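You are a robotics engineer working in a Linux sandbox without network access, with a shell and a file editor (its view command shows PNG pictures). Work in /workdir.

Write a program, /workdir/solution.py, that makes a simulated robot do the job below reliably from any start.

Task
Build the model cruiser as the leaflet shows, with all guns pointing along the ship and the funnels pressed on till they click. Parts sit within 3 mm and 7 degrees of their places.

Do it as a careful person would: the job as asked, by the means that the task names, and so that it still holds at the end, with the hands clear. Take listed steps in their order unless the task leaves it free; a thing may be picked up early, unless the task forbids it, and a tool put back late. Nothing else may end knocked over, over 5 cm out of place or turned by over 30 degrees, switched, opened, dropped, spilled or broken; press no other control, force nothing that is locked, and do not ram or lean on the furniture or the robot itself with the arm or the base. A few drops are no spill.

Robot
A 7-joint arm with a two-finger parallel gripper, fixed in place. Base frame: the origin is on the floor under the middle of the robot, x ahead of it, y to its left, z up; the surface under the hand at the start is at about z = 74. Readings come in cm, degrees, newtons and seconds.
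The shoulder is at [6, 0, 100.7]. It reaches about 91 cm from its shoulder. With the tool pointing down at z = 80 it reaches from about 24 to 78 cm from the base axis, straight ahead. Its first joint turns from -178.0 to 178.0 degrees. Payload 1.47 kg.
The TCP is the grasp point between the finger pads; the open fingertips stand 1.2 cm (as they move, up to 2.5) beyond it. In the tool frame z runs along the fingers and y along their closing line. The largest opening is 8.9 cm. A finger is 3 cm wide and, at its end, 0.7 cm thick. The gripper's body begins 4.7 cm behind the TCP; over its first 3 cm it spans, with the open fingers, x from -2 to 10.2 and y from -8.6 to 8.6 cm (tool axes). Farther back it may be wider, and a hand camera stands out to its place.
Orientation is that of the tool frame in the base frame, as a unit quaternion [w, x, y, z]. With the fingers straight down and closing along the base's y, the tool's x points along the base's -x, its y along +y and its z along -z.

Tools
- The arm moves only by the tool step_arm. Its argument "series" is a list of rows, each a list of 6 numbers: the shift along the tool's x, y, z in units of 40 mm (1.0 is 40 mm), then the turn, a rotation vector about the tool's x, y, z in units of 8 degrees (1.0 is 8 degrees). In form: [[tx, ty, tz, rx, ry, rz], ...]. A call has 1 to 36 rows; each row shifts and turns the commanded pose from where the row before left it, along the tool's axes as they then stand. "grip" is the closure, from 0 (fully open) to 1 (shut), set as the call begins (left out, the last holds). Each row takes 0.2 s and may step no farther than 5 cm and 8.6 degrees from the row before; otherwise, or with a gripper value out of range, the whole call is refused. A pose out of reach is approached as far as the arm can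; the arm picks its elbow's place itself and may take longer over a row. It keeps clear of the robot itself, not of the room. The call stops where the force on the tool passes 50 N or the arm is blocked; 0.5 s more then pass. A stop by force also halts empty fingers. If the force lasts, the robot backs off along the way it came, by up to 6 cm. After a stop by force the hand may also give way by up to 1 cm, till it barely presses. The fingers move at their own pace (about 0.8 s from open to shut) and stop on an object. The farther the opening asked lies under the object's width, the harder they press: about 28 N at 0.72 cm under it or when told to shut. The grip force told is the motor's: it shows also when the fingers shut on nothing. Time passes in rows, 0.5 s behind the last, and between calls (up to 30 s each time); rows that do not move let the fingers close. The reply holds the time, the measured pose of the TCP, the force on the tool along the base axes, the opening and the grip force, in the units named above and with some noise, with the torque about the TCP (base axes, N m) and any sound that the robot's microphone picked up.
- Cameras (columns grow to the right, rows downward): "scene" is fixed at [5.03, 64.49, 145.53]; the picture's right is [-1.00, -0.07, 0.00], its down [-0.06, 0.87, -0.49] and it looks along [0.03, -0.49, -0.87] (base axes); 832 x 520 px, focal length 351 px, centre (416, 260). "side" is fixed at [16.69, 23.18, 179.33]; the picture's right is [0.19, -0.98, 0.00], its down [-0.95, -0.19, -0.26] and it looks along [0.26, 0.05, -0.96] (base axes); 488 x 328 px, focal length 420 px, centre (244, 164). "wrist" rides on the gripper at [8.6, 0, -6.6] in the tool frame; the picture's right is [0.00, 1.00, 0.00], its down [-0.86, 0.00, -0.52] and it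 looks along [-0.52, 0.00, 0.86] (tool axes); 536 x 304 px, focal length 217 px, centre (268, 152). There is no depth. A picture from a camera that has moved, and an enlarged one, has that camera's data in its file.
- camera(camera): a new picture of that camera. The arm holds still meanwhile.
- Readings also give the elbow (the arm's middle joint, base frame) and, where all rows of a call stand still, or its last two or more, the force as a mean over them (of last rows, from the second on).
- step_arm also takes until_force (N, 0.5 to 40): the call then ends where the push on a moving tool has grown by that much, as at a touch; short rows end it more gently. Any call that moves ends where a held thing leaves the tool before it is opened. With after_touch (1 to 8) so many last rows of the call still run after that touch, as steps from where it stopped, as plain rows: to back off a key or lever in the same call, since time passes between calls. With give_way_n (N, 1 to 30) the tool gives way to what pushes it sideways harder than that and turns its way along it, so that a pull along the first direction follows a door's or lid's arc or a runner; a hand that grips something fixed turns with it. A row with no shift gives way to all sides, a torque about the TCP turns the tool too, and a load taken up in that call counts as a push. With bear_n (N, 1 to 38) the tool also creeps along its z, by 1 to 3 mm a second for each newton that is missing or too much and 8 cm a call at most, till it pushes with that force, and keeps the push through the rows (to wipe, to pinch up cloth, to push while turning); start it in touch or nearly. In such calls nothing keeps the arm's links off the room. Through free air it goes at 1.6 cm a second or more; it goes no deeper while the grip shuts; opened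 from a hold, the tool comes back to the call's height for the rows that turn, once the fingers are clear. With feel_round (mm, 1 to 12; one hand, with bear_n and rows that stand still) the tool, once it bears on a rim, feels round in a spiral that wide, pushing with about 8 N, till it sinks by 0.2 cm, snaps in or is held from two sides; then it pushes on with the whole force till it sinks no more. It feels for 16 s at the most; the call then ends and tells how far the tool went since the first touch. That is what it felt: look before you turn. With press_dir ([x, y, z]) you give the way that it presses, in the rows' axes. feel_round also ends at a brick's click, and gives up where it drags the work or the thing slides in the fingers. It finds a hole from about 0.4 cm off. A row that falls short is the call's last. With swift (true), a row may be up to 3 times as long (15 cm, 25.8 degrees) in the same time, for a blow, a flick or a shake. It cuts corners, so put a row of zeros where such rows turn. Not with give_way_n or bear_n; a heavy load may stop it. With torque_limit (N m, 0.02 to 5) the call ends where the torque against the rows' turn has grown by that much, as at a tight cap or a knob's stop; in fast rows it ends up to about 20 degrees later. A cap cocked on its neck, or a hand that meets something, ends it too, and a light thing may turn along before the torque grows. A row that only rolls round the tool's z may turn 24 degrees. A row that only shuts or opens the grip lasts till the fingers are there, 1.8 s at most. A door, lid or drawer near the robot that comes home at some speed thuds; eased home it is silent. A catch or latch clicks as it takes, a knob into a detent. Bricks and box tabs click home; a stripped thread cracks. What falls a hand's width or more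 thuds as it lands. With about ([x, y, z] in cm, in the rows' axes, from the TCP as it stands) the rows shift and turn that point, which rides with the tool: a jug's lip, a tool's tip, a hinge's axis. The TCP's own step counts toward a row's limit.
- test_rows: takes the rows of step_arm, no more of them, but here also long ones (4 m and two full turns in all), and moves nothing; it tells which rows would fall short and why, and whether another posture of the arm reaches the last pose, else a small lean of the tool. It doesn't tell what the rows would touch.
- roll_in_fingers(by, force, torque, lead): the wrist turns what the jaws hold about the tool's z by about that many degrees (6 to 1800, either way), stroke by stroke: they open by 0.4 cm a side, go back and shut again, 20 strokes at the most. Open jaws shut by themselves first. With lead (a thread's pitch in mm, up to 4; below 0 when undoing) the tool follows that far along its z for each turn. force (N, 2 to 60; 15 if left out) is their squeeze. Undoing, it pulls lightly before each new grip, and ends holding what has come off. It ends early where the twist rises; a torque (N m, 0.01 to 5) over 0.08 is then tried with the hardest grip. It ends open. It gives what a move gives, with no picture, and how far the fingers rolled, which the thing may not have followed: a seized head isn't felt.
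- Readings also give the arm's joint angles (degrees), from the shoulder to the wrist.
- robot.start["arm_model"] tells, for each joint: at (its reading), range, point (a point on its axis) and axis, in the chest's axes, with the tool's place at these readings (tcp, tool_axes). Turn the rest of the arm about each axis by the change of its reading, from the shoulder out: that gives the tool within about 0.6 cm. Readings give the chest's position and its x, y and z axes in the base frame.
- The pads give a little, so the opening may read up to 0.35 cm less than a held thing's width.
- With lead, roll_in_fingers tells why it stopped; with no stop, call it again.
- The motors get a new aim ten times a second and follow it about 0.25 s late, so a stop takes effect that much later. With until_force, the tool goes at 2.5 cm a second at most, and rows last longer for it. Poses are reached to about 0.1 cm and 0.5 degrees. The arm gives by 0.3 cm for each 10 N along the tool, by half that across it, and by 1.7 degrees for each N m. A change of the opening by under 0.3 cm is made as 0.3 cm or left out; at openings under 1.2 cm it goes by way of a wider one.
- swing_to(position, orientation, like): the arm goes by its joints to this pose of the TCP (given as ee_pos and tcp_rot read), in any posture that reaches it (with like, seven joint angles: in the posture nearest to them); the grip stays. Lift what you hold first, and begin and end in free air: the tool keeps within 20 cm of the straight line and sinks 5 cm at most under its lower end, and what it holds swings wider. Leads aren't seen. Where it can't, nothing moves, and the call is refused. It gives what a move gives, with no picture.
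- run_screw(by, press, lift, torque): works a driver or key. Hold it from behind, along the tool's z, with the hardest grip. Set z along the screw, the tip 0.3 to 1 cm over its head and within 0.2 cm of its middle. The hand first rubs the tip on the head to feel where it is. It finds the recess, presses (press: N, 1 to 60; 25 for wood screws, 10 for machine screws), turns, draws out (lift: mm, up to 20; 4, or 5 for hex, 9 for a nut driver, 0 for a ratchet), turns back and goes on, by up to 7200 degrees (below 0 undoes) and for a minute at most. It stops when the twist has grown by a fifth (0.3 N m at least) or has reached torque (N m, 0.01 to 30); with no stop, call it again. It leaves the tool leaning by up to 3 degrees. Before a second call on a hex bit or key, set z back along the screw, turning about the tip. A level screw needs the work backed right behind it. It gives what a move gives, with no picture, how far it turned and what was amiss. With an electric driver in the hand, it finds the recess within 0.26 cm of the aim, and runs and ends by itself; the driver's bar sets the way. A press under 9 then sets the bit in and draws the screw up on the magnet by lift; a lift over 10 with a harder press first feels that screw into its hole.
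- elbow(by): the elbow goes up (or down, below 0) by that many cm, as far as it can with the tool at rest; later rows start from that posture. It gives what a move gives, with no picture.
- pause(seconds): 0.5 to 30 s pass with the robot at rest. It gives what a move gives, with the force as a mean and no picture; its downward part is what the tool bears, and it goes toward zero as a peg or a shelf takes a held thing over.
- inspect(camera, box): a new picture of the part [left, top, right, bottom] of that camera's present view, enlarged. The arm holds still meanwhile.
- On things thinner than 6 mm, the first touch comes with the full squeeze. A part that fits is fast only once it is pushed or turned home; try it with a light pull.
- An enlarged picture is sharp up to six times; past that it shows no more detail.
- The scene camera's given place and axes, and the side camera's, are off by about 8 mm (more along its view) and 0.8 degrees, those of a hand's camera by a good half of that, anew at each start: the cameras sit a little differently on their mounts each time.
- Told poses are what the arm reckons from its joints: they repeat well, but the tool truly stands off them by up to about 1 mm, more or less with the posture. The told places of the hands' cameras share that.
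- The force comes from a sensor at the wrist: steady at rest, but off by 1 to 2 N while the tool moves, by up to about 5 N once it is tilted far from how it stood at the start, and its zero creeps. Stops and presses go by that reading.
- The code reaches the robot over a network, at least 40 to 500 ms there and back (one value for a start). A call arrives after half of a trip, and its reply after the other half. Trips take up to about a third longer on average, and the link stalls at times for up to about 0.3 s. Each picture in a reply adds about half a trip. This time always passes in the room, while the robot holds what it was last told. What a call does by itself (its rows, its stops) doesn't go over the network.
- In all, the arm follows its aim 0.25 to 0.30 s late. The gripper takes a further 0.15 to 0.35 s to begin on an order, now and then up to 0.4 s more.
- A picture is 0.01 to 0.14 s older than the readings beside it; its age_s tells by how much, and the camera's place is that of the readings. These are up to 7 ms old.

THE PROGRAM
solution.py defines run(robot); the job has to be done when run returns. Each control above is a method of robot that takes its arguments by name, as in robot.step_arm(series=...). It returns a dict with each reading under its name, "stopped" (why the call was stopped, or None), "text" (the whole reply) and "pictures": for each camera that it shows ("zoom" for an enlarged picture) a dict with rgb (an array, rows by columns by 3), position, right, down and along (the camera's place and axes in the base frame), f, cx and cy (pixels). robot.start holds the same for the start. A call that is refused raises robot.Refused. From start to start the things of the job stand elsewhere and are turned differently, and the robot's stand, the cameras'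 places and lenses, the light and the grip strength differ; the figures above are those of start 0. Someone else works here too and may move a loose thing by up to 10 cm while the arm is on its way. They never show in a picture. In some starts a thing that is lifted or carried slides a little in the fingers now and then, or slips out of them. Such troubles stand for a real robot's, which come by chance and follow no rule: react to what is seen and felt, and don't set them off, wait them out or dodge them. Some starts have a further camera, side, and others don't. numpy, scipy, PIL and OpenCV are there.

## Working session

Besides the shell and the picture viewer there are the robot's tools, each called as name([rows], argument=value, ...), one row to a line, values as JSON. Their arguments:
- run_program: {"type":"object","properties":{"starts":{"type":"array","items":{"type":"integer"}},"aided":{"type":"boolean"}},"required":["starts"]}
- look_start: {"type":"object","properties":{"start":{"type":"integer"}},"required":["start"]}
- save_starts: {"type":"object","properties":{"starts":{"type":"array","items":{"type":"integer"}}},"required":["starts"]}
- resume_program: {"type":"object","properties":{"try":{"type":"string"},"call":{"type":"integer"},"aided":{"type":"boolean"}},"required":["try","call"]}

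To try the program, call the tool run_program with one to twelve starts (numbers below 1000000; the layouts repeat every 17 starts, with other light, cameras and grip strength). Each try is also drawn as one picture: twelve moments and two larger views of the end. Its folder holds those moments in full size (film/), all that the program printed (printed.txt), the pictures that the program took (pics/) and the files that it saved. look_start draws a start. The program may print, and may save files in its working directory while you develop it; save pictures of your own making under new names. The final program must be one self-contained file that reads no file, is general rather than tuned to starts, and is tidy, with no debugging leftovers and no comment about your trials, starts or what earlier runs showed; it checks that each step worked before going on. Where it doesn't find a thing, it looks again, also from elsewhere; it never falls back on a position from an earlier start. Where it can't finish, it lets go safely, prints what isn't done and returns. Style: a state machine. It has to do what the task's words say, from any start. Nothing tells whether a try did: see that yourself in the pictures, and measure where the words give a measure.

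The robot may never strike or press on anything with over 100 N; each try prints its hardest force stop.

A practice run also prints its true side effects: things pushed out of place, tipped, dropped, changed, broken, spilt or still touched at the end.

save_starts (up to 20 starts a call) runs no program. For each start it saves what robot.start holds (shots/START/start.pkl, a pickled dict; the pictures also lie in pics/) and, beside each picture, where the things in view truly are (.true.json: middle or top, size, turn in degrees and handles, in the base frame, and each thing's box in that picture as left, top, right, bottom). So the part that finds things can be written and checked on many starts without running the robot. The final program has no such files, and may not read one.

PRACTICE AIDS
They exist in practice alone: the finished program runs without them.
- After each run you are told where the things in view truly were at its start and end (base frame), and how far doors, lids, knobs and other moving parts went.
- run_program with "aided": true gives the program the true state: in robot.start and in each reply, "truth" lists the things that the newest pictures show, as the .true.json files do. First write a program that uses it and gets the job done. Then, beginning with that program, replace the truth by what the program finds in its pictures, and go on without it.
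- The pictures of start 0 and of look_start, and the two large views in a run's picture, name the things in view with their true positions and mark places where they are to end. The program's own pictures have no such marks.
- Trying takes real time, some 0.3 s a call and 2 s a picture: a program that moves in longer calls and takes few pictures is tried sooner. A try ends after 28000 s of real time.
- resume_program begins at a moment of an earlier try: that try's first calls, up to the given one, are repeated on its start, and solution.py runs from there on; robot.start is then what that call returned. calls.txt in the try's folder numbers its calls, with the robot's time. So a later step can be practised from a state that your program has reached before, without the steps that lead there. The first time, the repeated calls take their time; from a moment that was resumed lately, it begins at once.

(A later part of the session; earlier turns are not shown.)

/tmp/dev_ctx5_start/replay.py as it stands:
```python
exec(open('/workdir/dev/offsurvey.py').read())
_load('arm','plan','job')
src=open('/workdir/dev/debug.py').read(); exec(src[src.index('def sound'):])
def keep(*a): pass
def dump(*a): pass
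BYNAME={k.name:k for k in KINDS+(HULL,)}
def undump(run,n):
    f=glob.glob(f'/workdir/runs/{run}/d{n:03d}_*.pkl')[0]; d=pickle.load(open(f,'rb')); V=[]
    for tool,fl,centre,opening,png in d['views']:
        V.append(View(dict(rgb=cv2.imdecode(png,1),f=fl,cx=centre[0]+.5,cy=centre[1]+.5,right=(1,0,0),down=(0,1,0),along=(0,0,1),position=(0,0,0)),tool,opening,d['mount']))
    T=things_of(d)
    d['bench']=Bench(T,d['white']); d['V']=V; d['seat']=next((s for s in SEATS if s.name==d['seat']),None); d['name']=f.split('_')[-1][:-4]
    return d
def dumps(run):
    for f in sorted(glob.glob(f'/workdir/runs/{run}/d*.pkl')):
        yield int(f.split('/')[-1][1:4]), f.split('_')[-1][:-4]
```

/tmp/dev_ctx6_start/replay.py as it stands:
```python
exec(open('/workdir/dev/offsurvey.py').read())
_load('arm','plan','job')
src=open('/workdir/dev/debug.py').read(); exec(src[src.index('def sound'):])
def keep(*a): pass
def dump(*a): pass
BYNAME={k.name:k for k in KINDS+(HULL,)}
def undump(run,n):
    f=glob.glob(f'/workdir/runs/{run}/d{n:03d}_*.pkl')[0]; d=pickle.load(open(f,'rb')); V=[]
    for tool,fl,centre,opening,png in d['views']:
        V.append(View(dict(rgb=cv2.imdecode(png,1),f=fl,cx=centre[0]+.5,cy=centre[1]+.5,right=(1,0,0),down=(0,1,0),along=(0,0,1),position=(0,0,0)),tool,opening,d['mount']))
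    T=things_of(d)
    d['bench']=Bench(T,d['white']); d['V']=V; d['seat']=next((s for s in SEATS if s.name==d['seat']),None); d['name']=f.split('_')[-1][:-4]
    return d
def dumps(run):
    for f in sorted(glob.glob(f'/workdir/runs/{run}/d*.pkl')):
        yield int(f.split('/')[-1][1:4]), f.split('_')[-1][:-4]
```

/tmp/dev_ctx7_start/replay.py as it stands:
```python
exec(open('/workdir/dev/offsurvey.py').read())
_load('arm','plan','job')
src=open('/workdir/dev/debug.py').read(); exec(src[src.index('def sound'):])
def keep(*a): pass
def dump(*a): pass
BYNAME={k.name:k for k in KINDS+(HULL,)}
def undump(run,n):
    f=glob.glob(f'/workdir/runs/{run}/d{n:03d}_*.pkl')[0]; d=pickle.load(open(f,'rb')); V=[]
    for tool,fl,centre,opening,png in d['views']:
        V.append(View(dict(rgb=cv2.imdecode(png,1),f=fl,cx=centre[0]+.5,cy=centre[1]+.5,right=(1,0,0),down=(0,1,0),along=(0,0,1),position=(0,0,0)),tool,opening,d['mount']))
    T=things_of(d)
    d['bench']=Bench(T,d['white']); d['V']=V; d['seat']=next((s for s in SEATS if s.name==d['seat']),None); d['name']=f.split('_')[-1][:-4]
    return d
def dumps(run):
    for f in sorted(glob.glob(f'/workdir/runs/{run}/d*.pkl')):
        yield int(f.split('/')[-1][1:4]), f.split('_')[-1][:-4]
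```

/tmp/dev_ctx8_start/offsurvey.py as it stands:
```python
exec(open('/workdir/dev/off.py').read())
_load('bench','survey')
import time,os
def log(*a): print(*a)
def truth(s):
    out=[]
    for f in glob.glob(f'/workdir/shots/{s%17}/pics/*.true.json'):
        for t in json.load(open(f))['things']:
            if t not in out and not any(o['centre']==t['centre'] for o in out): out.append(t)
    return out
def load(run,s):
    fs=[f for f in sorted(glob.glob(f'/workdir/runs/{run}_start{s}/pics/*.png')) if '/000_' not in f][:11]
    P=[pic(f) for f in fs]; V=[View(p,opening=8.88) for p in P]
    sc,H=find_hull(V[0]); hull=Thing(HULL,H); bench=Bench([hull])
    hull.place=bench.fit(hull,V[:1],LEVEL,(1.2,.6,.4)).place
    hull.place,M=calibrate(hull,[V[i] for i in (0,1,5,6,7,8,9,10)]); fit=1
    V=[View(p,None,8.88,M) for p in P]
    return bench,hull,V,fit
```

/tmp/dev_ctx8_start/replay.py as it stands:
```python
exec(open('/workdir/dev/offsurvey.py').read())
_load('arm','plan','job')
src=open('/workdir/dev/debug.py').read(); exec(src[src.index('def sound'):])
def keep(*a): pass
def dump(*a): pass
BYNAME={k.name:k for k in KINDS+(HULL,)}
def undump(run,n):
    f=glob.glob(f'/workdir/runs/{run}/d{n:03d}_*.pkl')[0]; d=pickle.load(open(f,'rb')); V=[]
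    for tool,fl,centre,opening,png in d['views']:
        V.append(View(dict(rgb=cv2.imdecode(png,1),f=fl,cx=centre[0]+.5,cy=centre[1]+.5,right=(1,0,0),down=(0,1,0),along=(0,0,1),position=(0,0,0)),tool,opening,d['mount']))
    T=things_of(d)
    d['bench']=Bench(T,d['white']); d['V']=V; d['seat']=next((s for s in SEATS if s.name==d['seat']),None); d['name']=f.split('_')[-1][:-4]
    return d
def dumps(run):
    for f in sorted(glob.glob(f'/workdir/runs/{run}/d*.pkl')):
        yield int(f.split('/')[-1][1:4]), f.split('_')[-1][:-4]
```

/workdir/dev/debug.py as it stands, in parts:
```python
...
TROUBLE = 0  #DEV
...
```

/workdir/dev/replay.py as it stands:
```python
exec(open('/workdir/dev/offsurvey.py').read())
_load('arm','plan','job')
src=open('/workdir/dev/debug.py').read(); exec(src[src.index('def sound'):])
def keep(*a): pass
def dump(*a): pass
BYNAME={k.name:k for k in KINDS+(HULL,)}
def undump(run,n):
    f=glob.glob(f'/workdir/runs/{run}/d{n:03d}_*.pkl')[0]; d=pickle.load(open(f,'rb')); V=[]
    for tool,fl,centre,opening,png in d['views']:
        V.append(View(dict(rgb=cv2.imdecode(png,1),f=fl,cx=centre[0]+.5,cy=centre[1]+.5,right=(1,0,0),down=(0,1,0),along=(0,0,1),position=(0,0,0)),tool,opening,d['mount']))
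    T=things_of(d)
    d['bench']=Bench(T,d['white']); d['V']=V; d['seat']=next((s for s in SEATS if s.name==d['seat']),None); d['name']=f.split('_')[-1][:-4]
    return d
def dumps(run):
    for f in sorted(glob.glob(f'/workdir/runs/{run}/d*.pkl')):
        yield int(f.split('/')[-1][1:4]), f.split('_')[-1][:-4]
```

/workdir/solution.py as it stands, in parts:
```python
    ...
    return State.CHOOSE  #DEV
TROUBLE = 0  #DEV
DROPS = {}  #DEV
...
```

View /workdir/runs/030_start64/film.png

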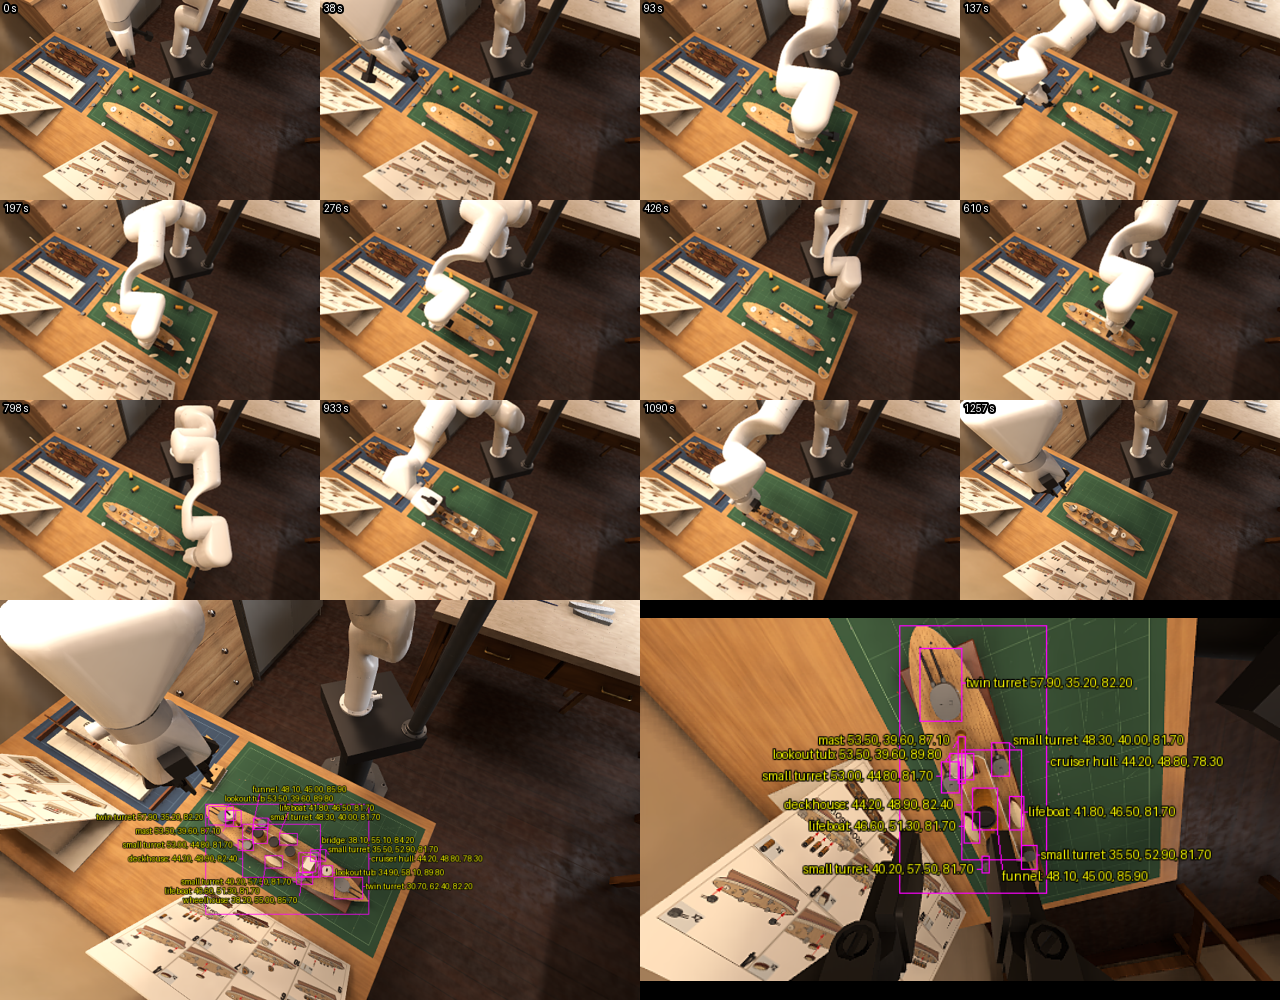

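```bash
cd /workdir; dev/tl 030_start59 | head -40 | cut -c1-150; grep -n -B12 -A3 'WRONG aft mast' runs/030_start59/log.txt | grep -v '   \. ' | cut -c1-170; dev/tl 030_start60 | grep -B2 -A2 search; dev/tl 030_start64 | grep -B1 -A6 DROPPED
```

```text
search c36 d1
PLAN small turret cost 0.2 [57.43 32.6 74.81] True seen 0.749 0.793 check ok
PLAN small turret cost 0.2 [ 65.86 -14.77 74.8 ] True seen 0.034 0.08
search c86 d5
PLAN small turret cost 1.0 [ 36.2 -11.39 74.77] True seen 0.673 0.732 check ok
PLAN small turret cost 1.0 [65.73 -5.94 74.8 ] True seen 0.811 0.828 check ok
PLAN small turret cost 1.9 [28.3 0.79 74.79] True seen 0.754 0.791 check ok
PLAN lifeboat cost 0.9 [30.81 31.07 74.75] True seen 0.781 0.869 check ok
PLAN lifeboat cost 1.6 [ 38.46 -17.74 74.66] True seen 0.847 0.888 check ok
PLAN twin turret cost 0.8 [36.45 -4.77 74.85] True seen 0.771 0.801 check ok
PLAN twin turret cost 5.5 [66.09 3.99 74.9 ] True seen 0.773 0.785 check ok
PLAN deckhouse cost 4.3 [45.88 -2.74 75.39] True seen 0.691 0.747 check ok
PLAN bridge cost 0.5 [41.23 26.52 75.04] True seen 0.904 0.957 check ok
PLAN wheelhouse cost 1.8 [29.44 7.99 74.86] True seen 0.847 0.935 check ok
PLAN funnel cost 9.6 [36.08 5.61 75.22] True seen 0.766 0.806 check ok
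PLAN funnel cost 10.5 [63.98 19.24 75.23] True seen 0.793 0.803 check ok
PLAN funnel cost 10.6 [ 27.27 -15.53 75.21] True seen 0.77 0.817 check ok
PLAN mast cost 0.1 [ 41.82 -25. 80.49] True seen 0.761 0.924 check ok
PLAN mast cost 0.1 [ 37.46 -27.05 80.5 ] True seen 0.761 0.868 check BAD check BAD
WRONG aft mast
PLAN mast cost 0.2 [55.98 -9.9 87.09] True seen 0.707 0.771 check ok
PLAN lookout tub cost 0.4 [46.13 16.1 74.66] True seen 0.835 0.921 check ok
PLAN lookout tub cost 0.7 [33.75 23.38 74.65] True seen 0.812 0.91 check ok check ok check ok check ok check ok check ok check ok check ok check ok ch
23
918- 120.8    dump 50
919- 122.8 SHIP 0.738 [-0.06  0.01 -0.03 -0.09  0.16 -0.09 -0.  ]
920- 123.0 BASE 0.784 [-0.01  0.01  0.    0.1   0.01  0.05 -0.  ]
921- 123.1 CHECK aft mast False 0.731 [ 0.17 -0.   -0.1   0.84  1.69  0.04 -0.  ] [0.2  1.89]
922- 123.1    kept 65
925- 123.2    dump 51
926- 124.2 SHIP 0.78 [-0.01 -0.   -0.02  0.27  0.18 -0.12 -0.  ]
927- 124.4 BASE 0.887 [-0.    0.01  0.    0.03  0.01  0.04  0.  ]
928- 124.5 CHECK aft mast False 0.847 [ 0.18 -0.08 -0.03  0.77  2.34  0.64 -0.01] [0.2  2.47]
929- 124.5    kept 66
930: 124.5 WRONG aft mast
931- 124.5 STATE CHOOSE aft mast 452
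932- 125.3 PLAN mast cost 0.2 w 0.7/2.4 lean 2 0 str 46.7 45.3 tw 123 -11 tilt 0.0 pad [ 0.  -0.   8.7] at [55.98 -9.9  87.09] True
933- 125.3 STATE APPROACH aft mast 452
PLAN funnel cost 5.9 [38.35 29.18 75.18] True seen 0.749 0.834 check ok
PLAN funnel cost 6.0 [17.53 38.6 75.26] True seen 0.076 0.125
search c333 d37
PLAN funnel cost 6.5 [48.42 19.41 75.2 ] True seen 0.749 0.768 check ok
PLAN funnel cost 8.0 [21.93 41.28 75.24] True seen 0.825 0.85 check ok
PLAN deckhouse cost 4.0 [34.66 43.47 75.43] True seen 0.73 0.78
DROPPED deckhouse CARRY [43.99 48.71 87.14] 
search c254 d26
WRONG fore small turret, port
PLAN deckhouse cost 9.6 [42.59 48.63 83.36] False seen 0.748 0.814
PLAN small turret cost 0.5 [35.24 52.67 81.97] True seen 0.804 0.826 check ok
PLAN deckhouse cost 4.7 [33.03 35.28 75.39] True seen 0.826 0.852 check ok
PLAN bridge cost 4.6 [29.75 76.23 75.03] True seen 0.884 0.935 check ok
```

```bash
cd /workdir; dev/b && sed -i 's/^TROUBLE = 0 /TROUBLE = 0.33 /' solution.py; grep -n '^TROUBLE' solution.py
```

```text
2289 ../solution.py
67:TROUBLE = 0.33  #DEV
```

run_program(starts=[62,63,65,66], aided=true)

```text
start 62: the program ran to its end; ended at 2691 s after 1154 calls; force stops 0; side effects: none; picture: runs/031_start62/film.png
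truly, at the start (base frame, cm): cruiser hull middle [47.8, 52.4, 78.3], turned -45.0 degrees; small turret middle [29.8, 36.3, 74.7], turned 53.0 degrees; small turret middle [26.0, 60.7, 74.7], turned -52.0 degrees; small turret middle [52.4, 9.8, 74.7], turned -126.0 degrees; small turret middle [54.2, 32.7, 74.7], turned -19.0 degrees; twin turret middle [37.3, 74.9, 74.8], turned -43.0 degrees; lifeboat middle [37.8, 32.4, 74.7], turned 22.0 degrees; twin turret middle [75.7, 31.7, 74.8], turned 47.0 degrees; lifeboat middle [19.6, 45.4, 74.7], turned -16.0 degrees; deckhouse middle [39.9, 42.1, 75.4], turned -54.0 degrees; bridge middle [17.4, 53.2, 75.0], turned -67.0 degrees; wheelhouse middle [29.2, 77.3, 74.9], turned 153.0 degrees; mast middle [53.9, 19.9, 80.5], turned -58.0 degrees; lookout tub middle [44.5, 21.2, 74.6], turned 143.0 degrees; mast middle [58.0, 22.5, 80.5], turned -58.0 degrees; lookout tub middle [21.2, 68.5, 74.6], turned 150.0 degrees
truly, at the end (base frame, cm): cruiser hull middle [47.8, 52.4, 78.3], turned -45.0 degrees; small turret middle [39.0, 56.5, 81.7], turned -44.0 degrees; small turret middle [43.7, 61.1, 81.7], turned -45.0 degrees; small turret middle [56.5, 48.3, 81.7], turned 136.0 degrees; small turret middle [51.8, 43.6, 81.7], turned 135.0 degrees; twin turret middle [34.2, 66.0, 82.2], turned -45.0 degrees; lifeboat middle [50.2, 54.8, 81.7], turned -46.0 degrees; twin turret middle [61.4, 38.8, 82.2], turned 135.0 degrees; lifeboat middle [45.4, 50.0, 81.7], turned -45.0 degrees; deckhouse middle [47.8, 52.3, 82.4], turned -45.0 degrees; bridge middle [41.6, 58.5, 84.2], turned -45.0 degrees; wheelhouse middle [41.6, 58.4, 85.7], turned 135.0 degrees; mast middle [57.0, 43.1, 87.1], turned 105.0 degrees; lookout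 tub middle [57.1, 43.1, 89.8], turned 71.0 degrees; mast middle [38.5, 61.6, 87.1], turned -93.0 degrees; lookout tub middle [38.5, 61.7, 89.8], turned -165.0 degrees
Not done: aft funnel

start 63: the program ran to its end; ended at 2839 s after 1231 calls; force stops 0; side effects: cr funnel2 broken; picture: runs/031_start63/film.png
truly, at the start (base frame, cm): cruiser hull middle [54.8, 38.2, 78.3], turned -45.0 degrees; small turret middle [30.6, 50.8, 74.7], turned 133.0 degrees; small turret middle [29.2, 38.9, 74.7], turned 15.0 degrees; small turret middle [80.0, 18.9, 74.7], turned -152.0 degrees; small turret middle [54.5, 10.9, 74.7], turned 132.0 degrees; twin turret middle [46.8, 58.8, 74.8], turned -50.0 degrees; lifeboat middle [56.4, 17.8, 74.7], turned 99.0 degrees; twin turret middle [63.2, 14.4, 74.8], turned 52.0 degrees; lifeboat middle [60.9, -1.6, 74.7], turned 171.0 degrees; deckhouse middle [46.1, 32.1, 75.4], turned 131.0 degrees; bridge middle [20.6, 44.2, 75.0], turned -77.0 degrees; wheelhouse middle [44.5, 15.6, 74.9], turned 107.0 degrees; mast middle [65.4, 5.7, 80.5], turned -41.0 degrees; lookout tub middle [52.6, 5.2, 74.6], turned 63.0 degrees; mast middle [68.5, 9.3, 80.5], turned -41.0 degrees; lookout tub middle [18.3, 36.4, 74.6], turned -164.0 degrees
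truly, at the end (base frame, cm): cruiser hull middle [54.8, 38.2, 78.3], turned -45.0 degrees; small turret middle [46.1, 42.3, 81.7], turned -45.0 degrees; small turret middle [50.7, 47.0, 81.7], turned -46.0 degrees; small turret middle [58.9, 29.5, 81.7], turned 135.0 degrees; small turret middle [63.6, 34.2, 81.7], turned 135.0 degrees; twin turret middle [68.5, 24.6, 82.2], turned 135.0 degrees; lifeboat middle [52.5, 35.8, 81.7], turned 135.0 degrees; twin turret middle [41.2, 51.8, 82.2], turned -45.0 degrees; lifeboat middle [57.3, 40.6, 81.7], turned 135.0 degrees; deckhouse middle [54.8, 38.3, 82.4], turned -45.0 degrees; bridge middle [48.7, 44.5, 84.2], turned -45.0 degrees; wheelhouse middle [48.8, 44.4, 85.7], turned -44.0 degrees; mast middle [64.1, 29.0, 87.1], turned -91.0 degrees; lookout tub middle [45.6, 47.6, 89.8], turned -28.0 degrees; mast middle [45.6, 47.5, 87.1], turned -89.0 degrees; lookout tub middle [64.1, 29.0, 89.8], turned 45.0 degrees
Not done: aft funnel

start 65: the program ran to its end; ended at 2981 s after 1401 calls; force stops 0; side effects: cr funnel1 broken; picture: runs/031_start65/film.png
truly, at the start (base frame, cm): cruiser hull middle [51.3, 48.8, 78.3], turned -45.0 degrees; small turret middle [12.4, 53.2, 74.7], turned 100.0 degrees; small turret middle [16.8, 49.6, 74.7], turned 42.0 degrees; small turret middle [60.3, 8.5, 74.7], turned -107.0 degrees; small turret middle [74.8, 18.8, 74.7], turned -98.0 degrees; twin turret middle [24.5, 59.6, 74.8], turned -22.0 degrees; lifeboat middle [34.1, 28.1, 74.7], turned 142.0 degrees; twin turret middle [55.7, 14.9, 74.8], turned 65.0 degrees; lifeboat middle [51.4, 27.9, 74.7], turned 107.0 degrees; deckhouse middle [41.9, 40.6, 75.4], turned -55.0 degrees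; bridge middle [39.3, 73.8, 75.0], turned -118.0 degrees; wheelhouse middle [41.9, 30.9, 74.9], turned -141.0 degrees; mast middle [63.3, 18.3, 80.5], turned -55.0 degrees; lookout tub middle [53.7, 58.8, 74.6], turned 137.0 degrees; mast middle [67.2, 21.1, 80.5], turned -55.0 degrees; lookout tub middle [30.1, 40.5, 74.6], turned 79.0 degrees
truly, at the end (base frame, cm): cruiser hull middle [51.3, 48.8, 78.3], turned -45.0 degrees; small turret middle [42.6, 52.9, 81.7], turned -45.0 degrees; small turret middle [60.0, 44.8, 81.7], turned 135.0 degrees; small turret middle [47.2, 57.6, 81.7], turned -45.0 degrees; small turret middle [55.4, 40.0, 81.7], turned 135.0 degrees; twin turret middle [37.7, 62.4, 82.2], turned -45.0 degrees; lifeboat middle [53.7, 51.3, 81.7], turned 135.0 degrees; twin turret middle [65.0, 35.2, 82.2], turned 135.0 degrees; lifeboat middle [48.9, 46.4, 81.7], turned -45.0 degrees; deckhouse middle [51.3, 48.8, 82.4], turned -45.0 degrees; bridge middle [45.1, 55.0, 84.2], turned -45.0 degrees; wheelhouse middle [45.2, 54.9, 85.7], turned -45.0 degrees; mast middle [60.6, 39.6, 87.1], turned -104.0 degrees; lookout tub middle [42.0, 58.2, 89.8], turned -106.0 degrees; mast middle [42.0, 58.1, 87.1], turned -120.0 degrees; lookout tub middle [60.6, 39.6, 89.8], turned 120.0 degrees
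Not done: aft funnel

start 66: the program ran to its end; ended at 1985 s after 965 calls; force stops 0; side effects: none; picture: runs/031_start66/film.png
truly, at the start (base frame, cm): cruiser hull middle [50.6, 40.4, 78.3], turned -49.0 degrees; small turret middle [30.2, 63.7, 74.7], turned -59.0 degrees; small turret middle [24.6, 49.6, 74.7], turned -121.0 degrees; small turret middle [35.6, 25.9, 74.7], turned 20.0 degrees; small turret middle [33.4, 21.1, 74.7], turned -45.0 degrees; twin turret middle [23.0, 36.0, 74.8], turned -172.0 degrees; lifeboat middle [13.9, 49.1, 74.7], turned 70.0 degrees; twin turret middle [52.3, 23.4, 74.8], turned 122.0 degrees; lifeboat middle [41.1, 18.8, 74.7], turned -177.0 degrees; deckhouse middle [38.5, 33.1, 75.4], turned -45.0 degrees; bridge middle [8.4, 40.9, 75.0], turned 134.0 degrees; wheelhouse middle [31.8, 29.9, 74.9], turned -127.0 degrees; mast middle [64.6, 7.1, 80.5], turned -19.0 degrees; lookout tub middle [19.7, 28.1, 74.6], turned 106.0 degrees; mast middle [66.2, 11.6, 80.5], turned -19.0 degrees; lookout tub middle [14.5, 37.7, 74.6], turned -22.0 degrees
truly, at the end (base frame, cm): cruiser hull middle [50.6, 40.4, 78.3], turned -49.0 degrees; small turret middle [42.1, 45.1, 81.7], turned -49.0 degrees; small turret middle [47.2, 49.4, 81.7], turned -49.0 degrees; small turret middle [59.0, 35.8, 81.7], turned 132.0 degrees; small turret middle [54.1, 31.4, 81.7], turned 131.0 degrees; twin turret middle [37.9, 55.0, 82.2], turned -49.0 degrees; lifeboat middle [48.0, 38.2, 81.7], turned -49.0 degrees; twin turret middle [63.2, 25.9, 82.2], turned 131.0 degrees; lifeboat middle [53.2, 42.7, 81.7], turned 131.0 degrees; deckhouse middle [50.6, 40.5, 82.4], turned -49.0 degrees; bridge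 middle [44.8, 47.0, 84.2], turned -49.0 degrees; wheelhouse middle [45.0, 46.9, 85.7], turned 131.0 degrees; mast middle [91.1, 31.9, 74.4], turned -4.0 degrees; lookout tub middle [19.7, 28.1, 74.6], turned 106.0 degrees; mast middle [42.0, 50.3, 87.1], turned -139.0 degrees; lookout tub middle [41.9, 50.4, 89.8], turned -139.0 degrees
Not done: aft mast; aft lookout tub
```

```bash
cd /workdir; dev/b; for s in 62 63; do echo == $s; dev/tl 031_start$s | grep -v 'True seen [0-9. ]* check ok$' | sed 's/\( check ok\)\{2,\}/ OK*/g' | cut -c1-140; done
```

```text
2289 ../solution.py
== 62
TROUBLE fore small turret, port 9 30 [53.16 14.74 90.56]
DROPPED small turret CARRY [53.33 22.3 90.58] 
search c76 d3 FOUND small turret 0.793 0.831 3.296 [47.87 8.78 74.64] [ 0. -0. -1.]
PLAN small turret cost 3.0 [25.94 60.73 74.75] True seen 0.669 0.745
SLID small turret [ 0.02 -0.02 -0. -0.41 0.38 4.26]
PLAN small turret cost 27.3 [47.85 8.79 74.64] False seen 0.779 0.829
PLAN small turret cost 14.0 [39.72 26.47 76.15] False seen 0.567 0.752
PLAN small turret cost 1.5 [39.72 26.47 74.81] True seen 0.736 0.826
TROUBLE aft small turret, starboard 10 21 [46.38 33.96 87.1 ]
DROPPED small turret CARRY [51.03 39.75 87.08] 
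search c215 d16 FOUND small turret 0.687 0.774 2.83 [49.67 37.79 74.88] [-0. -0.01 1. ]
PLAN twin turret cost 2.4 [28.3 43.36 74.92] True seen 0.732 0.796
TROUBLE fore twin turret 11 15 [32.25 57.5 85.99]
DROPPED twin turret CARRY [33.95 64.84 86.12] 
search c328 d29
GONE funnel [27.2 53.02 75.19] FOUND twin turret 0.633 0.724 3.176 [25.78 55.4 74.96] [ 0.01 -0.01 1. ] FOUND funnel 0.778 0.799 2.949 [20.9
PLAN deckhouse cost 4.0 [39.86 42.12 75.39] True seen 0.769 0.809
TROUBLE deckhouse 9 12 [44.58 48.22 86.99]
DROPPED deckhouse CARRY [47.73 52.44 86.98] 
search c426 d41 FOUND deckhouse 0.803 0.834 10.591 [45.38 49.39 83.86] [-0. 0.01 1. ]
NO ROUTE True
NO ROUTE True
NO ROUTE True
NO ROUTE True
NO ROUTE True
NO ROUTE True
NO ROUTE True
NO ROUTE True
NO ROUTE True
PLAN bridge cost 1.4 [17.39 53.15 75.03] True seen 0.858 0.937
TROUBLE bridge 12 16 [32.8 58. 87.96]
DROPPED bridge CARRY [40.4 58.52 87.88] 
search c498 d52 FOUND bridge 0.86 0.877 4.877 [31.29 57.28 75.08] [-0.01 -0.01 -1. ]
WRONG fore small turret, port
search c541 d60 FOUND small turret 0.554 0.639 1.146 [51.16 45.11 84. ] [ 0.1 -0.13 0.99]
search c564 d62 FOUND small turret 0.663 0.721 1.99 [39.5 56.73 81.74] [0. 0.03 1. ]
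PLAN bridge cost 14.7 [31.28 57.29 75.01] False seen 0.879 0.969
PLAN bridge cost 6.8 [31.13 43.38 76.6 ] False seen 0.829 0.872
PLAN funnel cost 5.9 [14.17 60.44 75.23] True seen 0.706 0.833
TROUBLE fore funnel 15 36 [23.01 60.57 92.62]
DROPPED funnel CARRY [26.92 60.25 92.55] 
search c717 d75 FOUND funnel 0.813 0.836 3.597 [33.1 39.38 75.09] [-0.94 -0.34 0.01]
PLAN funnel cost 6.5 [20.95 50.48 75.21] True seen 0.737 0.743
TROUBLE middle funnel 30 32 [48.6 51.67 94.41]
DROPPED funnel CARRY [48.38 51.64 93.66] 
search c792 d84 FOUND funnel 0.834 0.87 3.68 [53.77 55.24 75.15] [-0.92 0.39 -0.02]
PLAN funnel cost 8.4 [50.22 26.33 75.22] False seen 0.858 0.881
NO PLAN aft funnel 1
search c868 d94 FOUND funnel 0.847 0.876 2.937 [53.76 55.2 75.24] [-0.94 0.35 0.03]
NO PLAN aft funnel 1
search c888 d96 FOUND funnel 0.847 0.875 2.932 [53.82 55.17 75.22] [-0.77 -0.63 0.02]
NO PLAN aft funnel 1
search c908 d98 FOUND funnel 0.795 0.831 2.986 [53.79 55.14 75.47] [-1. 0.04 0.09]
GIVEN UP aft funnel
PLAN mast cost 0.5 [57.87 22.43 80.6 ] True seen 0.779 0.901 check BAD check BAD
WRONG fore mast
PLAN mast cost 0.2 [53.87 19.9 80.6 ] True seen 0.819 0.898
TROUBLE aft mast 11 18 [56.5 29.89 92.64]
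DROPPED mast CARRY [57.14 36.41 92.7 ] 
search c993 d107 FOUND mast 0.69 0.853 3.323 [50.17 37.05 74.53] [-0.92 0.4 -0.03]
PLAN mast cost 31.0 [50.17 37.05 74.44] False seen 0.818 0.906
PLAN lookout tub cost 0.6 [44.51 21.19 74.63] True seen 0.888 0.905 OK*
78
== 63
TROUBLE fore small turret, starboard 29 32 [52.19 44.17 85.56]
DROPPED small turret CARRY [50.8 46.96 85.59] 
search c93 d5 FOUND small turret 0.732 0.773 2.682 [56.15 36.9 81.8 ] [ 0.17 0.99 -0.02]
PLAN small turret cost 8.1 [56.14 36.9 81.76] False seen 0.752 0.792
SLID small turret [-0.16 -0.05 0. -2.46 -1.7 4.6 ]
PLAN small turret cost 1.6 [79.95 18.91 74.8 ] True seen 0.813 0.842
TROUBLE aft small turret, port 13 24 [69.69 25.39 87.15]
DROPPED small turret CARRY [65.05 27.46 87.01] 
search c167 d12 FOUND small turret 0.637 0.692 2.326 [61.99 42.17 75.19] [-0.21 0.98 0.04]
PLAN small turret cost 3.5 [61.94 42.21 74.92] False seen 0.766 0.785
search c203 d15 FOUND small turret 0.646 0.721 2.392 [30.4 39.59 74.9 ] [-0.01 1. 0. ]
PLAN small turret cost 18.7 [51.57 12.56 74.95] False seen 0.766 0.845
PLAN small turret cost 25.3 [51.7 12.31 74.8 ] False seen 0.682 0.752
PLAN small turret cost 25.3 [30.38 39.59 74.86] False seen 0.631 0.742
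PLAN small turret cost 16.8 [51.57 12.56 74.95] False seen 0.708 0.83
MISSED [0.08 0.05 0.01]
search c273 d19
PLAN small turret cost 18.5 [51.47 12.57 75.04] False seen 0.693 0.836
PLAN small turret cost 18.6 [50.88 12.69 75.02] False seen 0.703 0.843
MISSED [ 0.08 -0.05 0.11]
search c298 d20
GONE small turret [50.87 12.7 75.07] FOUND small turret 0.627 0.723 2.274 [50.06 13.77 74.79] [0.19 0.98 0.06]
PLAN small turret cost 17.2 [30.36 39.43 74.95] False seen 0.598 0.777
MISSED [-0.06 0.01 -0.02]
search c331 d22
PLAN small turret cost 19.0 [30.44 39.49 75.12] False seen 0.591 0.761
PLAN small turret cost 27.5 [50.06 13.83 74.72] False seen 0.781 0.872
SLID small turret [-0.01 0.03 -0.07 1.59 -0.94 -1.93]
PLAN small turret cost 16.8 [51.57 12.56 74.95] False seen 0.71 0.837
MISSED [-0.01 0.14 0.08]
search c414 d28
PLAN small turret cost 18.5 [51.51 12.53 75.05] False seen 0.695 0.829
PLAN small turret cost 0.4 [51.57 12.56 74.81] True seen 0.722 0.772
TROUBLE aft small turret, starboard 21 28 [62.47 30.03 87.01]
DROPPED small turret CARRY [63.46 33.5 87.12] 
search c453 d30 FOUND small turret 0.787 0.823 3.406 [63.1 32.24 81.81] [ 0. -0. 1.]
PLAN lifeboat cost 0.3 [60.8 -1.63 74.75] True seen 0.873 0.905
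TROUBLE port lifeboat 9 25 [61.27 4.36 90.39]
DROPPED lifeboat CARRY [60.86 13.13 90.42] 
search c523 d37 FOUND lifeboat 0.771 0.894 3.77 [57.29 24.19 74.77] [0. 0.02 1. ]
PLAN deckhouse cost 6.2 [46.11 32.02 75.35] False seen 0.747 0.792
PLAN wheelhouse cost 0.8 [44.48 15.52 74.85] True seen 0.878 0.959
TROUBLE wheelhouse 17 19 [49.09 41.44 89.17]
DROPPED wheelhouse CARRY [48.76 44.21 89.37] heard: crash
search c713 d58
GONE funnel [35.33 28.56 75.21] FOUND wheelhouse 0.626 0.881 2.324 [37.81 30.31 75.16] [-0.99 -0.01 0.12]
search c735 d60
search c753 d61
search c773 d62
PLAN wheelhouse cost 12.5 [37.79 30.28 74.98] False seen 0.836 0.981
NO PLAN aft funnel 0
search c911 d78
search c922 d79
search c940 d80
search c960 d81
NO PLAN aft funnel 0
search c980 d82
search c989 d83
search c1009 d84
search c1027 d85
NO PLAN aft funnel 0
search c1049 d86
search c1058 d87
search c1078 d88
search c1096 d89
GIVEN UP aft funnel
PLAN lookout tub cost 0.7 [18.29 36.26 74.61] True seen 0.841 0.904 OK*
82
```

```bash
cd /workdir; for s in 65 66; do echo == $s; dev/tl 031_start$s | grep -v 'True seen [0-9. ]* check ok$' | sed 's/\( check ok\)\{2,\}/ OK*/g' | uniq -c | sed 's/^ *1 //' | cut -c1-140; done; grep -h -o 'heard: .*' runs/03[01]_*/log.txt | sort | uniq -c; grep -l 'crash' runs/*/log.txt
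```

```text
== 65
TROUBLE fore small turret, starboard 19 24 [44.75 57.48 87.11]
DROPPED small turret CARRY [47.35 57.54 86.47] 
search c113 d6 FOUND small turret 0.697 0.744 2.722 [42.74 54.65 81.74] [ 0.17 -0.99 0.02]
PLAN small turret cost 7.7 [42.71 54.64 81.77] False seen 0.718 0.768
PLAN small turret cost 18.8 [17.86 54.76 74.95] False seen 0.673 0.77
PLAN lifeboat cost 2.3 [34.17 28.13 74.75] True seen 0.829 0.846
TROUBLE starboard lifeboat 28 35 [51.61 48.48 86.83]
DROPPED lifeboat CARRY [53.52 50.78 86.87] 
search c305 d26 FOUND lifeboat 0.836 0.925 4.375 [52.13 49.21 81.72] [0. 0.03 1. ]
PLAN twin turret cost 0.2 [55.76 14.9 74.91] True seen 0.691 0.709
TROUBLE aft twin turret 9 16 [ 55.75 14.87 103.59]
DROPPED twin turret CARRY [ 55.81 14.88 110.12] 
search c398 d37 FOUND twin turret 0.8 0.841 4.98 [59.32 11.76 74.66] [ 0.01 0.01 -1. ]
PLAN twin turret cost 15.8 [59.32 11.75 74.71] False seen 0.741 0.79
PLAN twin turret cost 6.6 [17.86 54.76 77.55] False seen 0.548 0.786
PLAN deckhouse cost 4.0 [41.93 40.61 75.37] True seen 0.097 0.226
search c489 d44 FOUND deckhouse 0.798 0.821 6.425 [46.24 32.89 75.31] [-0. 0. 1.]
PLAN wheelhouse cost 0.4 [42. 30.91 74.85] True seen 0.836 0.913
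TROUBLE wheelhouse 9 21 [43.13 34.35 89.33]
DROPPED wheelhouse CARRY [44.41 39.59 89.27] 
search c554 d51 FOUND wheelhouse 0.774 0.856 3.691 [37.52 37.82 74.81] [ 0.01 -0.03 1. ]
PLAN wheelhouse cost 1.0 [37.53 37.8 74.79] True seen 0.795 0.893
PLAN funnel cost 5.9 [45.1 11.83 75.25] True seen 0.723 0.756
TROUBLE fore funnel 34 36 [49.32 49.81 90.19]
SLID funnel [-2.88 0.16 2.57 0.04 18.36 -5.7 ]
SLID funnel [-0.07 0.07 0.31 0.04 -5.25 0.63]
PLAN funnel cost 0.1 [47.43 27.74 76.7 ] True seen 0.213 0.251
search c764 d77 FOUND funnel 0.605 0.612 2.579 [47.31 26.34 76.5 ] [-0. -0.01 1. ]
PLAN funnel cost 7.2 [25.58 47.29 75.17] True seen 0.703 0.758
TROUBLE aft funnel 15 45 [31.7 48.42 94.33]
DROPPED funnel CARRY [34.28 48.58 94.31] heard: crash
search c846 d85
search c855 d86
search c877 d87
search c895 d88
NO PLAN aft funnel 0
search c917 d89
search c926 d90
search c946 d91
search c964 d92
NO PLAN aft funnel 0
search c986 d93
search c995 d94
search c1015 d95
search c1035 d96
NO PLAN aft funnel 0
search c1057 d97
search c1066 d98
search c1084 d99
search c1104 d100
GIVEN UP aft funnel
PLAN lookout tub cost 0.6 [30.11 40.52 74.62] True seen 0.859 0.904
TROUBLE aft lookout tub 18 21 [54.6 41.19 97.01]
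DROPPED lookout tub CARRY [60.56 39.5 97.01] 
search c1224 d110 FOUND lookout tub 0.747 0.778 2.223 [58.95 26.02 75.03] [-0.73 0.64 -0.24]
search c1243 d112
search c1263 d113
search c1283 d114
WRONG aft mast
PLAN lookout tub cost 6.3 [58.89 26.45 74.98] True seen 0.741 0.852 OK* check BAD OK*
76
== 66
TROUBLE aft small turret, port 19 24 [49.54 30.24 85.68]
DROPPED small turret CARRY [52.91 31.23 85.57] 
search c96 d7 FOUND small turret 0.644 0.683 2.413 [45.22 31.11 74.95] [-0.12 -0.99 -0.1 ]
PLAN deckhouse cost 1.9 [38.53 33.05 75.42] False seen 0.851 0.905
PLAN small turret cost 26.5 [45.25 31.13 74.96] False seen 0.704 0.842
PLAN small turret cost 17.6 [39.71 25.55 74.95] False seen 0.74 0.816
PLAN twin turret cost 0.7 [23.01 36.01 74.88] True seen 0.776 0.85
TROUBLE fore twin turret 12 39 [25.52 38.39 86.04]
DROPPED twin turret CARRY [26.58 39.88 86.16] 
search c282 d25 FOUND twin turret 0.721 0.752 4.4 [20.95 34.37 74.86] [0.01 0.01 1. ]
PLAN twin turret cost 5.2 [52.31 23.45 74.91] True seen 0.75 0.785
SLID twin turret [-0.06 -0. 0.02 0.83 -0.42 3.75]
PLAN funnel cost 7.0 [50.21 14.51 75.23] True seen 0.805 0.951
TROUBLE middle funnel 17 50 [51.31 19.18 92.73]
DROPPED funnel CARRY [51.52 21.02 92.74] 
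search c460 d45 FOUND funnel 0.635 0.777 1.942 [41.66 35.91 75.2 ] [-0.77 0.64 0. ]
PLAN funnel cost 8.4 [52.83 2.35 75.24] False seen 0.78 0.927
PLAN mast cost 0.1 [64.63 7.06 80.56] True seen 0.8 0.897
TROUBLE fore mast 16 30 [58.72 29.6 98.42]
DROPPED mast CARRY [54.14 37.1 98.55] 
search c560 d54 FOUND mast 0.421 0.749 0.111 [64.66 7.07 80.57] [-0. 0. 1.]
WRONG aft small turret, starboard
PLAN mast cost 0.1 [64.66 7.07 80.57] True seen 0.128 0.233
search c631 d64
search c634 d65
search c643 d66
search c663 d67
search c681 d68
NO PLAN aft mast 0
search c727 d72
search c736 d73
search c754 d74
search c774 d75
NO PLAN aft mast 0
search c794 d76
search c803 d77
search c821 d78
search c841 d79
NO PLAN aft mast 0
search c861 d80
search c870 d81
search c888 d82
search c908 d83
GIVEN UP aft mast
PLAN lookout tub cost 0.7 [14.5 37.7 74.62] True seen 0.82 0.925 OK*
58
      4 heard: crash
     42 heard: snap
     13 heard: thud
runs/031_start63/log.txt
runs/031_start65/log.txt
```

```bash
cd /workdir
for r in runs/0{19,20,21,22,23,24,25,27,30}_*; do grep -h -B5 'DROPPED' $r/log.txt | grep -E 'DROPPED|   \. ' | tail -n 4 | cut -c8-190 | sed "s#^#$(basename $r) #"; done; grep -c SLID runs/0{25,27,30}_*/log.txt | tr '\n' ' '; cat runs/030_start64/calls.txt | sed -n '250,255p' | cut -c1-200
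```

```text
019_start0    . [73.08 35.37 77.08] w 3.65 0.1 F [0.  0.  0.3] j [ 30.  65.  -8.  53.  17.  49. -31.]  
019_start0    . [73.07 35.37 77.2 ] w 1.89 28.3 F [0.2 0.2 0.2] j [ 30.  65.  -8.  53.  17.  49. -31.]  
019_start0    . [73.08 35.37 80.59] w 0.68 0.1 F [0.3 0.2 0.2] j [ 30.  62.  -8.  53.  16.  52. -31.] stopped in row 5: the held thing left the tool; the commanded pose is now the measured one 
019_start0 DROPPED
021_start26    . [23.79 41.22 77.28] w 4.12 0.0 F [-0.3 -0.2  0.8] j [ 50.  22.   3. 128.  52.  48.  43.]  
021_start26    . [23.77 41.18 77.29] w 2.44 22.5 F [-0.1 -0.2  0.8] j [ 50.  21.   3. 129.  52.  47.  42.]  
021_start26    . [23.82 41.19 80.72] w 1.57 0.0 F [-0.4 -0.2  0.8] j [ 50.  16.   3. 129.  49.  51.  47.] stopped in row 5: the held thing left the tool; the commanded pose is now the measured on
021_start26 DROPPED funnel GRASP [22.52 42.   78.67] 
024_start26    . [36.08 23.28 77.09] w 2.2 22.2 F [-0.3 -0.3  0.4] j [ 60.  11. -21. 141.   5.  37. -13.]  
024_start26    . [35.99 23.25 81.85] w 2.2 21.9 F [ 0.1 -0.4  0.2] j [ 60.   3. -22. 140.   1.  45.  -9.]  
024_start26    . [38.1  45.06 99.42] w 1.33 0.1 F [-0.3 -0.2  0.1] j [ 67.  17. -16.  91.   9.  74.  60.] stopped in row 19: the held thing left the tool; the commanded pose is now the measured o
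024_start26 DROPPED lookout tub CARRY [38.29 45.04 97.02] heard: thud
027_start50    . [41.06 43.63 78.37] w 5.88 22.0 F [ 0.3 -0.4  3.4] j [ 58.  31.  -8. 107.   6.  42.   0.]  
027_start50    . [41.02 43.54 81.72] w 5.88 22.2 F [ 0.4  0.1 -0.5] j [ 59.  28.  -8. 106.   5.  46.   1.]  
027_start50    . [50.05 50.17 90.03] w 4.96 0.1 F [-0.1  0.   0.1] j [54. 45. -9. 64.  7. 72.  0.] stopped in row 11: the held thing left the tool; the commanded pose is now the measured one 
027_start50 DROPPED deckhouse CARRY [47.7  52.41 86.95] 
030_start64    . [33.78 44.39 78.57] w 5.88 22.4 F [-0.2 -0.2 -0.4] j [ 43.  26.  15. 116. -10.  39.  24.]  
030_start64    . [33.76 44.37 82.05] w 5.88 21.8 F [ 0.  -0.3 -1.4] j [ 42.  22.  17. 115.  -9.  44.  23.]  
030_start64    . [43.09 49.58 90.31] w 5.08 0.1 F [-0.1 -0.4 -0.7] j [ 41.  33.  16.  83. -10.  65.  14.] stopped in row 11: the held thing left the tool; the commanded pose is now the measured o
030_start64 DROPPED deckhouse CARRY [43.99 48.71 87.14] 
runs/025_start1/log.txt:0 runs/025_start27/log.txt:0 runs/025_start28/log.txt:0 runs/025_start29/log.txt:1 runs/025_start30/log.txt:4 runs/025_start31/log.txt:0 runs/025_start32/log.txt:2 runs/025_start33/log.txt:0 runs/027_start45/log.txt:0 runs/027_start46/log.txt:0 runs/027_start48/log.txt:0 runs/027_start50/log.txt:0 runs/030_start59/log.txt:0 runs/030_start60/log.txt:0 runs/030_start61/log.txt:0 runs/030_start64/log.txt:0 250 467.6 s step_arm
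251 470.5 s step_arm
252 472.8 s step_arm
253 474.5 s step_arm
254 477.4 s step_arm
255 483.0 s step_arm
```

```bash
cd /workdir; cat dev/ks; grep -n -E 'MISSED|kept|GRIP|PLAN|SEEN' runs/031_start63/log.txt | sed -n '/16.8 w/,$p' | head -34 | cut -c1-175; grep -B1 -A1 'NO ROUTE' runs/031_start62/log.txt | grep STATE
```

```text
#!/usr/bin/env python3
# ks run cols n1 n2 ... : sheet of kept overlays
import sys,glob,cv2,numpy as np
run,cols=sys.argv[1],int(sys.argv[2]); ims=[]
for n in sys.argv[3:]:
    a,_,b=n.partition('-')
    for k in range(int(a),int(b or a)+1):
        for f in glob.glob(f'/workdir/runs/{run}*/k{k:03d}_*.jpg'):
            im=cv2.imread(f); cv2.putText(im,f.split('/')[-1][1:-4],(4,16),0,.55,(0,0,255),2); ims.append(im)
while len(ims)%cols: ims.append(np.zeros_like(ims[0]))
cv2.imwrite('/workdir/v/m.png',np.vstack([np.hstack(ims[i:i+cols]) for i in range(0,len(ims),cols)]))
525: 116.6 PLAN small turret cost 16.8 w 4.3/6.0 lean 60 30 str 52.9 54.4 tw -150 9 tilt 0.0 pad [-0.3  1.1  3.1] at [51.57 12.56 74.95] False
531: 116.8 SEEN 0.708 0.83 [-0.1   0.01  0.09  0.53 -0.38 -0.62 -0.  ]
532: 116.8    kept 20
537: 116.8 GRIP 3.4 4.3 0.1 [0.08 0.05 0.01]
539: 116.8 MISSED [0.08 0.05 0.01]
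553: 119.6 PLAN small turret cost 18.5 w 4.3/6.0 lean 60 30 str 52.6 54.4 tw -151 9 tilt 0.0 pad [-0.3  1.1  3.1] at [51.47 12.57 75.04] False
559: 120.7 SEEN 0.693 0.836 [ -0.02  -0.01  -0.21   4.27 -11.04   0.03  -0.  ]
560: 120.7    kept 21
562: 122.7 PLAN small turret cost 18.6 w 4.3/6.0 lean 60 30 str 49.3 54.4 tw -151 9 tilt 0.0 pad [-0.3  1.1  3.1] at [50.88 12.69 75.02] False
567: 122.8 SEEN 0.703 0.843 [-0.01  0.01  0.05 -0.07  0.72  0.17  0.  ]
568: 122.9    kept 22
573: 122.9 GRIP 3.52 4.3 0.0 [ 0.08 -0.05  0.11]
575: 122.9 MISSED [ 0.08 -0.05  0.11]
619: 142.6 PLAN small turret cost 17.2 w 4.3/6.0 lean 60 30 str 56.2 52.2 tw 152 -18 tilt 0.0 pad [-0.3  1.1  3.1] at [30.36 39.43 74.95] False
625: 143.6 SEEN 0.598 0.777 [ 0.01  0.03 -0.17 -5.83 10.    0.19 -0.  ]
626: 143.6    kept 23
631: 143.6 GRIP 3.52 4.3 0.0 [-0.06  0.01 -0.02]
633: 143.6 MISSED [-0.06  0.01 -0.02]
647: 145.8 PLAN small turret cost 19.0 w 4.3/6.0 lean 60 30 str 56.0 52.2 tw 154 -18 tilt 0.0 pad [-0.3  1.1  3.1] at [30.44 39.49 75.12] False
653: 146.7 SEEN 0.591 0.761 [  0.03   0.     0.19   5.17 -10.1   -0.3    0.  ]
654: 146.7    kept 24
660: 146.7 GRIP 4.28 4.3 22.0 [ 0.13 -0.03 -0.05]
678: 147.1 PLAN small turret cost 0.4 w 1.9/3.6 lean 0 0 str 39.3 53.2 tw -123 75 tilt 0.0 pad [0.  0.  2.8] at [30.36 39.43 74.81] True
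686: 147.2 SEEN 0.715 0.795 [-0.12 -0.1  -0.    0.14  0.04 -0.54  0.  ]
687: 147.2    kept 25
692: 147.2 GRIP 1.88 1.9 22.5 [ 0.01 -0.03  0.08]
703: 148.3    kept 26
712: 149.1    kept 27
727: 149.7    kept 28
729: 157.7 PLAN small turret cost 27.5 w 4.3/5.2 lean 11 8 str 36.7 39.3 tw -40 -92 tilt 90.0 pad [2.2 1.1 2.1] at [50.06 13.83 74.72] False
737: 157.8 SEEN 0.781 0.872 [-0.03  0.07  0.09 -1.6  -0.96  0.16  0.  ]
738: 157.8    kept 29
743: 157.8 GRIP 4.28 4.3 22.1 [-0.    0.02  0.07]
762: 159.9 PLAN small turret cost 16.8 w 4.3/6.0 lean 60 30 str 52.9 54.4 tw -150 9 tilt 0.0 pad [-0.3  1.1  3.1] at [51.57 12.56 74.95] False
 187.1 STATE CHOOSE deckhouse 463
```

```bash
cd /workdir; dev/ks 031_start63 3 20-24 29; python3 - <<'E'
exec(open('/workdir/dev/replay.py').read())
for n in (19,20,22,28):
    d=undump('031_start63',n)
    print(n,[(t['centre'],t.get('tilt'),t['size']) for t in (d['truth'][-1] or []) if t['name']=='small turret' and t['centre'][2]<77][:3])
E
grep -A12 'search' runs/031_start62/log.txt >/dev/null; grep -n -E 'NO ROUTE|STATE (STUDY|INSPECT)|STUDIED' runs/031_start62/log.txt | sed -n 8,26p | cut -c1-100
```

```text
19 [([30.4, 39.4, 74.9], 90, [4.3, 1.9, 1.5]), ([50.9, 12.8, 74.9], 90, [4.3, 1.9, 1.5])]
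20 [([30.4, 39.4, 74.9], 90, [4.3, 1.9, 1.5]), ([50.1, 14.0, 74.8], 90, [4.3, 1.9, 1.5])]
22 [([30.8, 39.5, 74.9], 90, [4.3, 1.9, 1.5]), ([50.1, 14.0, 74.8], 90, [4.3, 1.9, 1.5])]
28 [([51.1, 12.6, 74.9], 90, [4.3, 1.9, 1.5])]
709: 125.9 STATE STUDY fore twin turret 349
717: 127.1 STUDIED twin turret 0.621 0.71 [25.8  55.41 74.86] [0. 0. 1.]
719: 127.1 STATE INSPECT fore twin turret 358
898: 179.2 STATE STUDY deckhouse 436
906: 181.0 STUDIED deckhouse 0.784 0.822 [45.37 49.38 83.86] [-0.   -0.01  1.  ]
908: 181.0 STATE INSPECT deckhouse 445
947: 184.0 NO ROUTE True
948: 184.3 NO ROUTE True
949: 184.7 NO ROUTE True
950: 185.1 NO ROUTE True
951: 185.5 NO ROUTE True
952: 185.9 NO ROUTE True
953: 186.3 NO ROUTE True
954: 186.7 NO ROUTE True
955: 187.1 NO ROUTE True
1046: 213.2 STATE STUDY bridge 508
1054: 214.4 STUDIED bridge 0.829 0.873 [31.28 57.29 75.01] [-0.01 -0.   -1.  ]
1056: 214.4 STATE INSPECT bridge 517
1159: 238.6 STATE STUDY bridge 555
```

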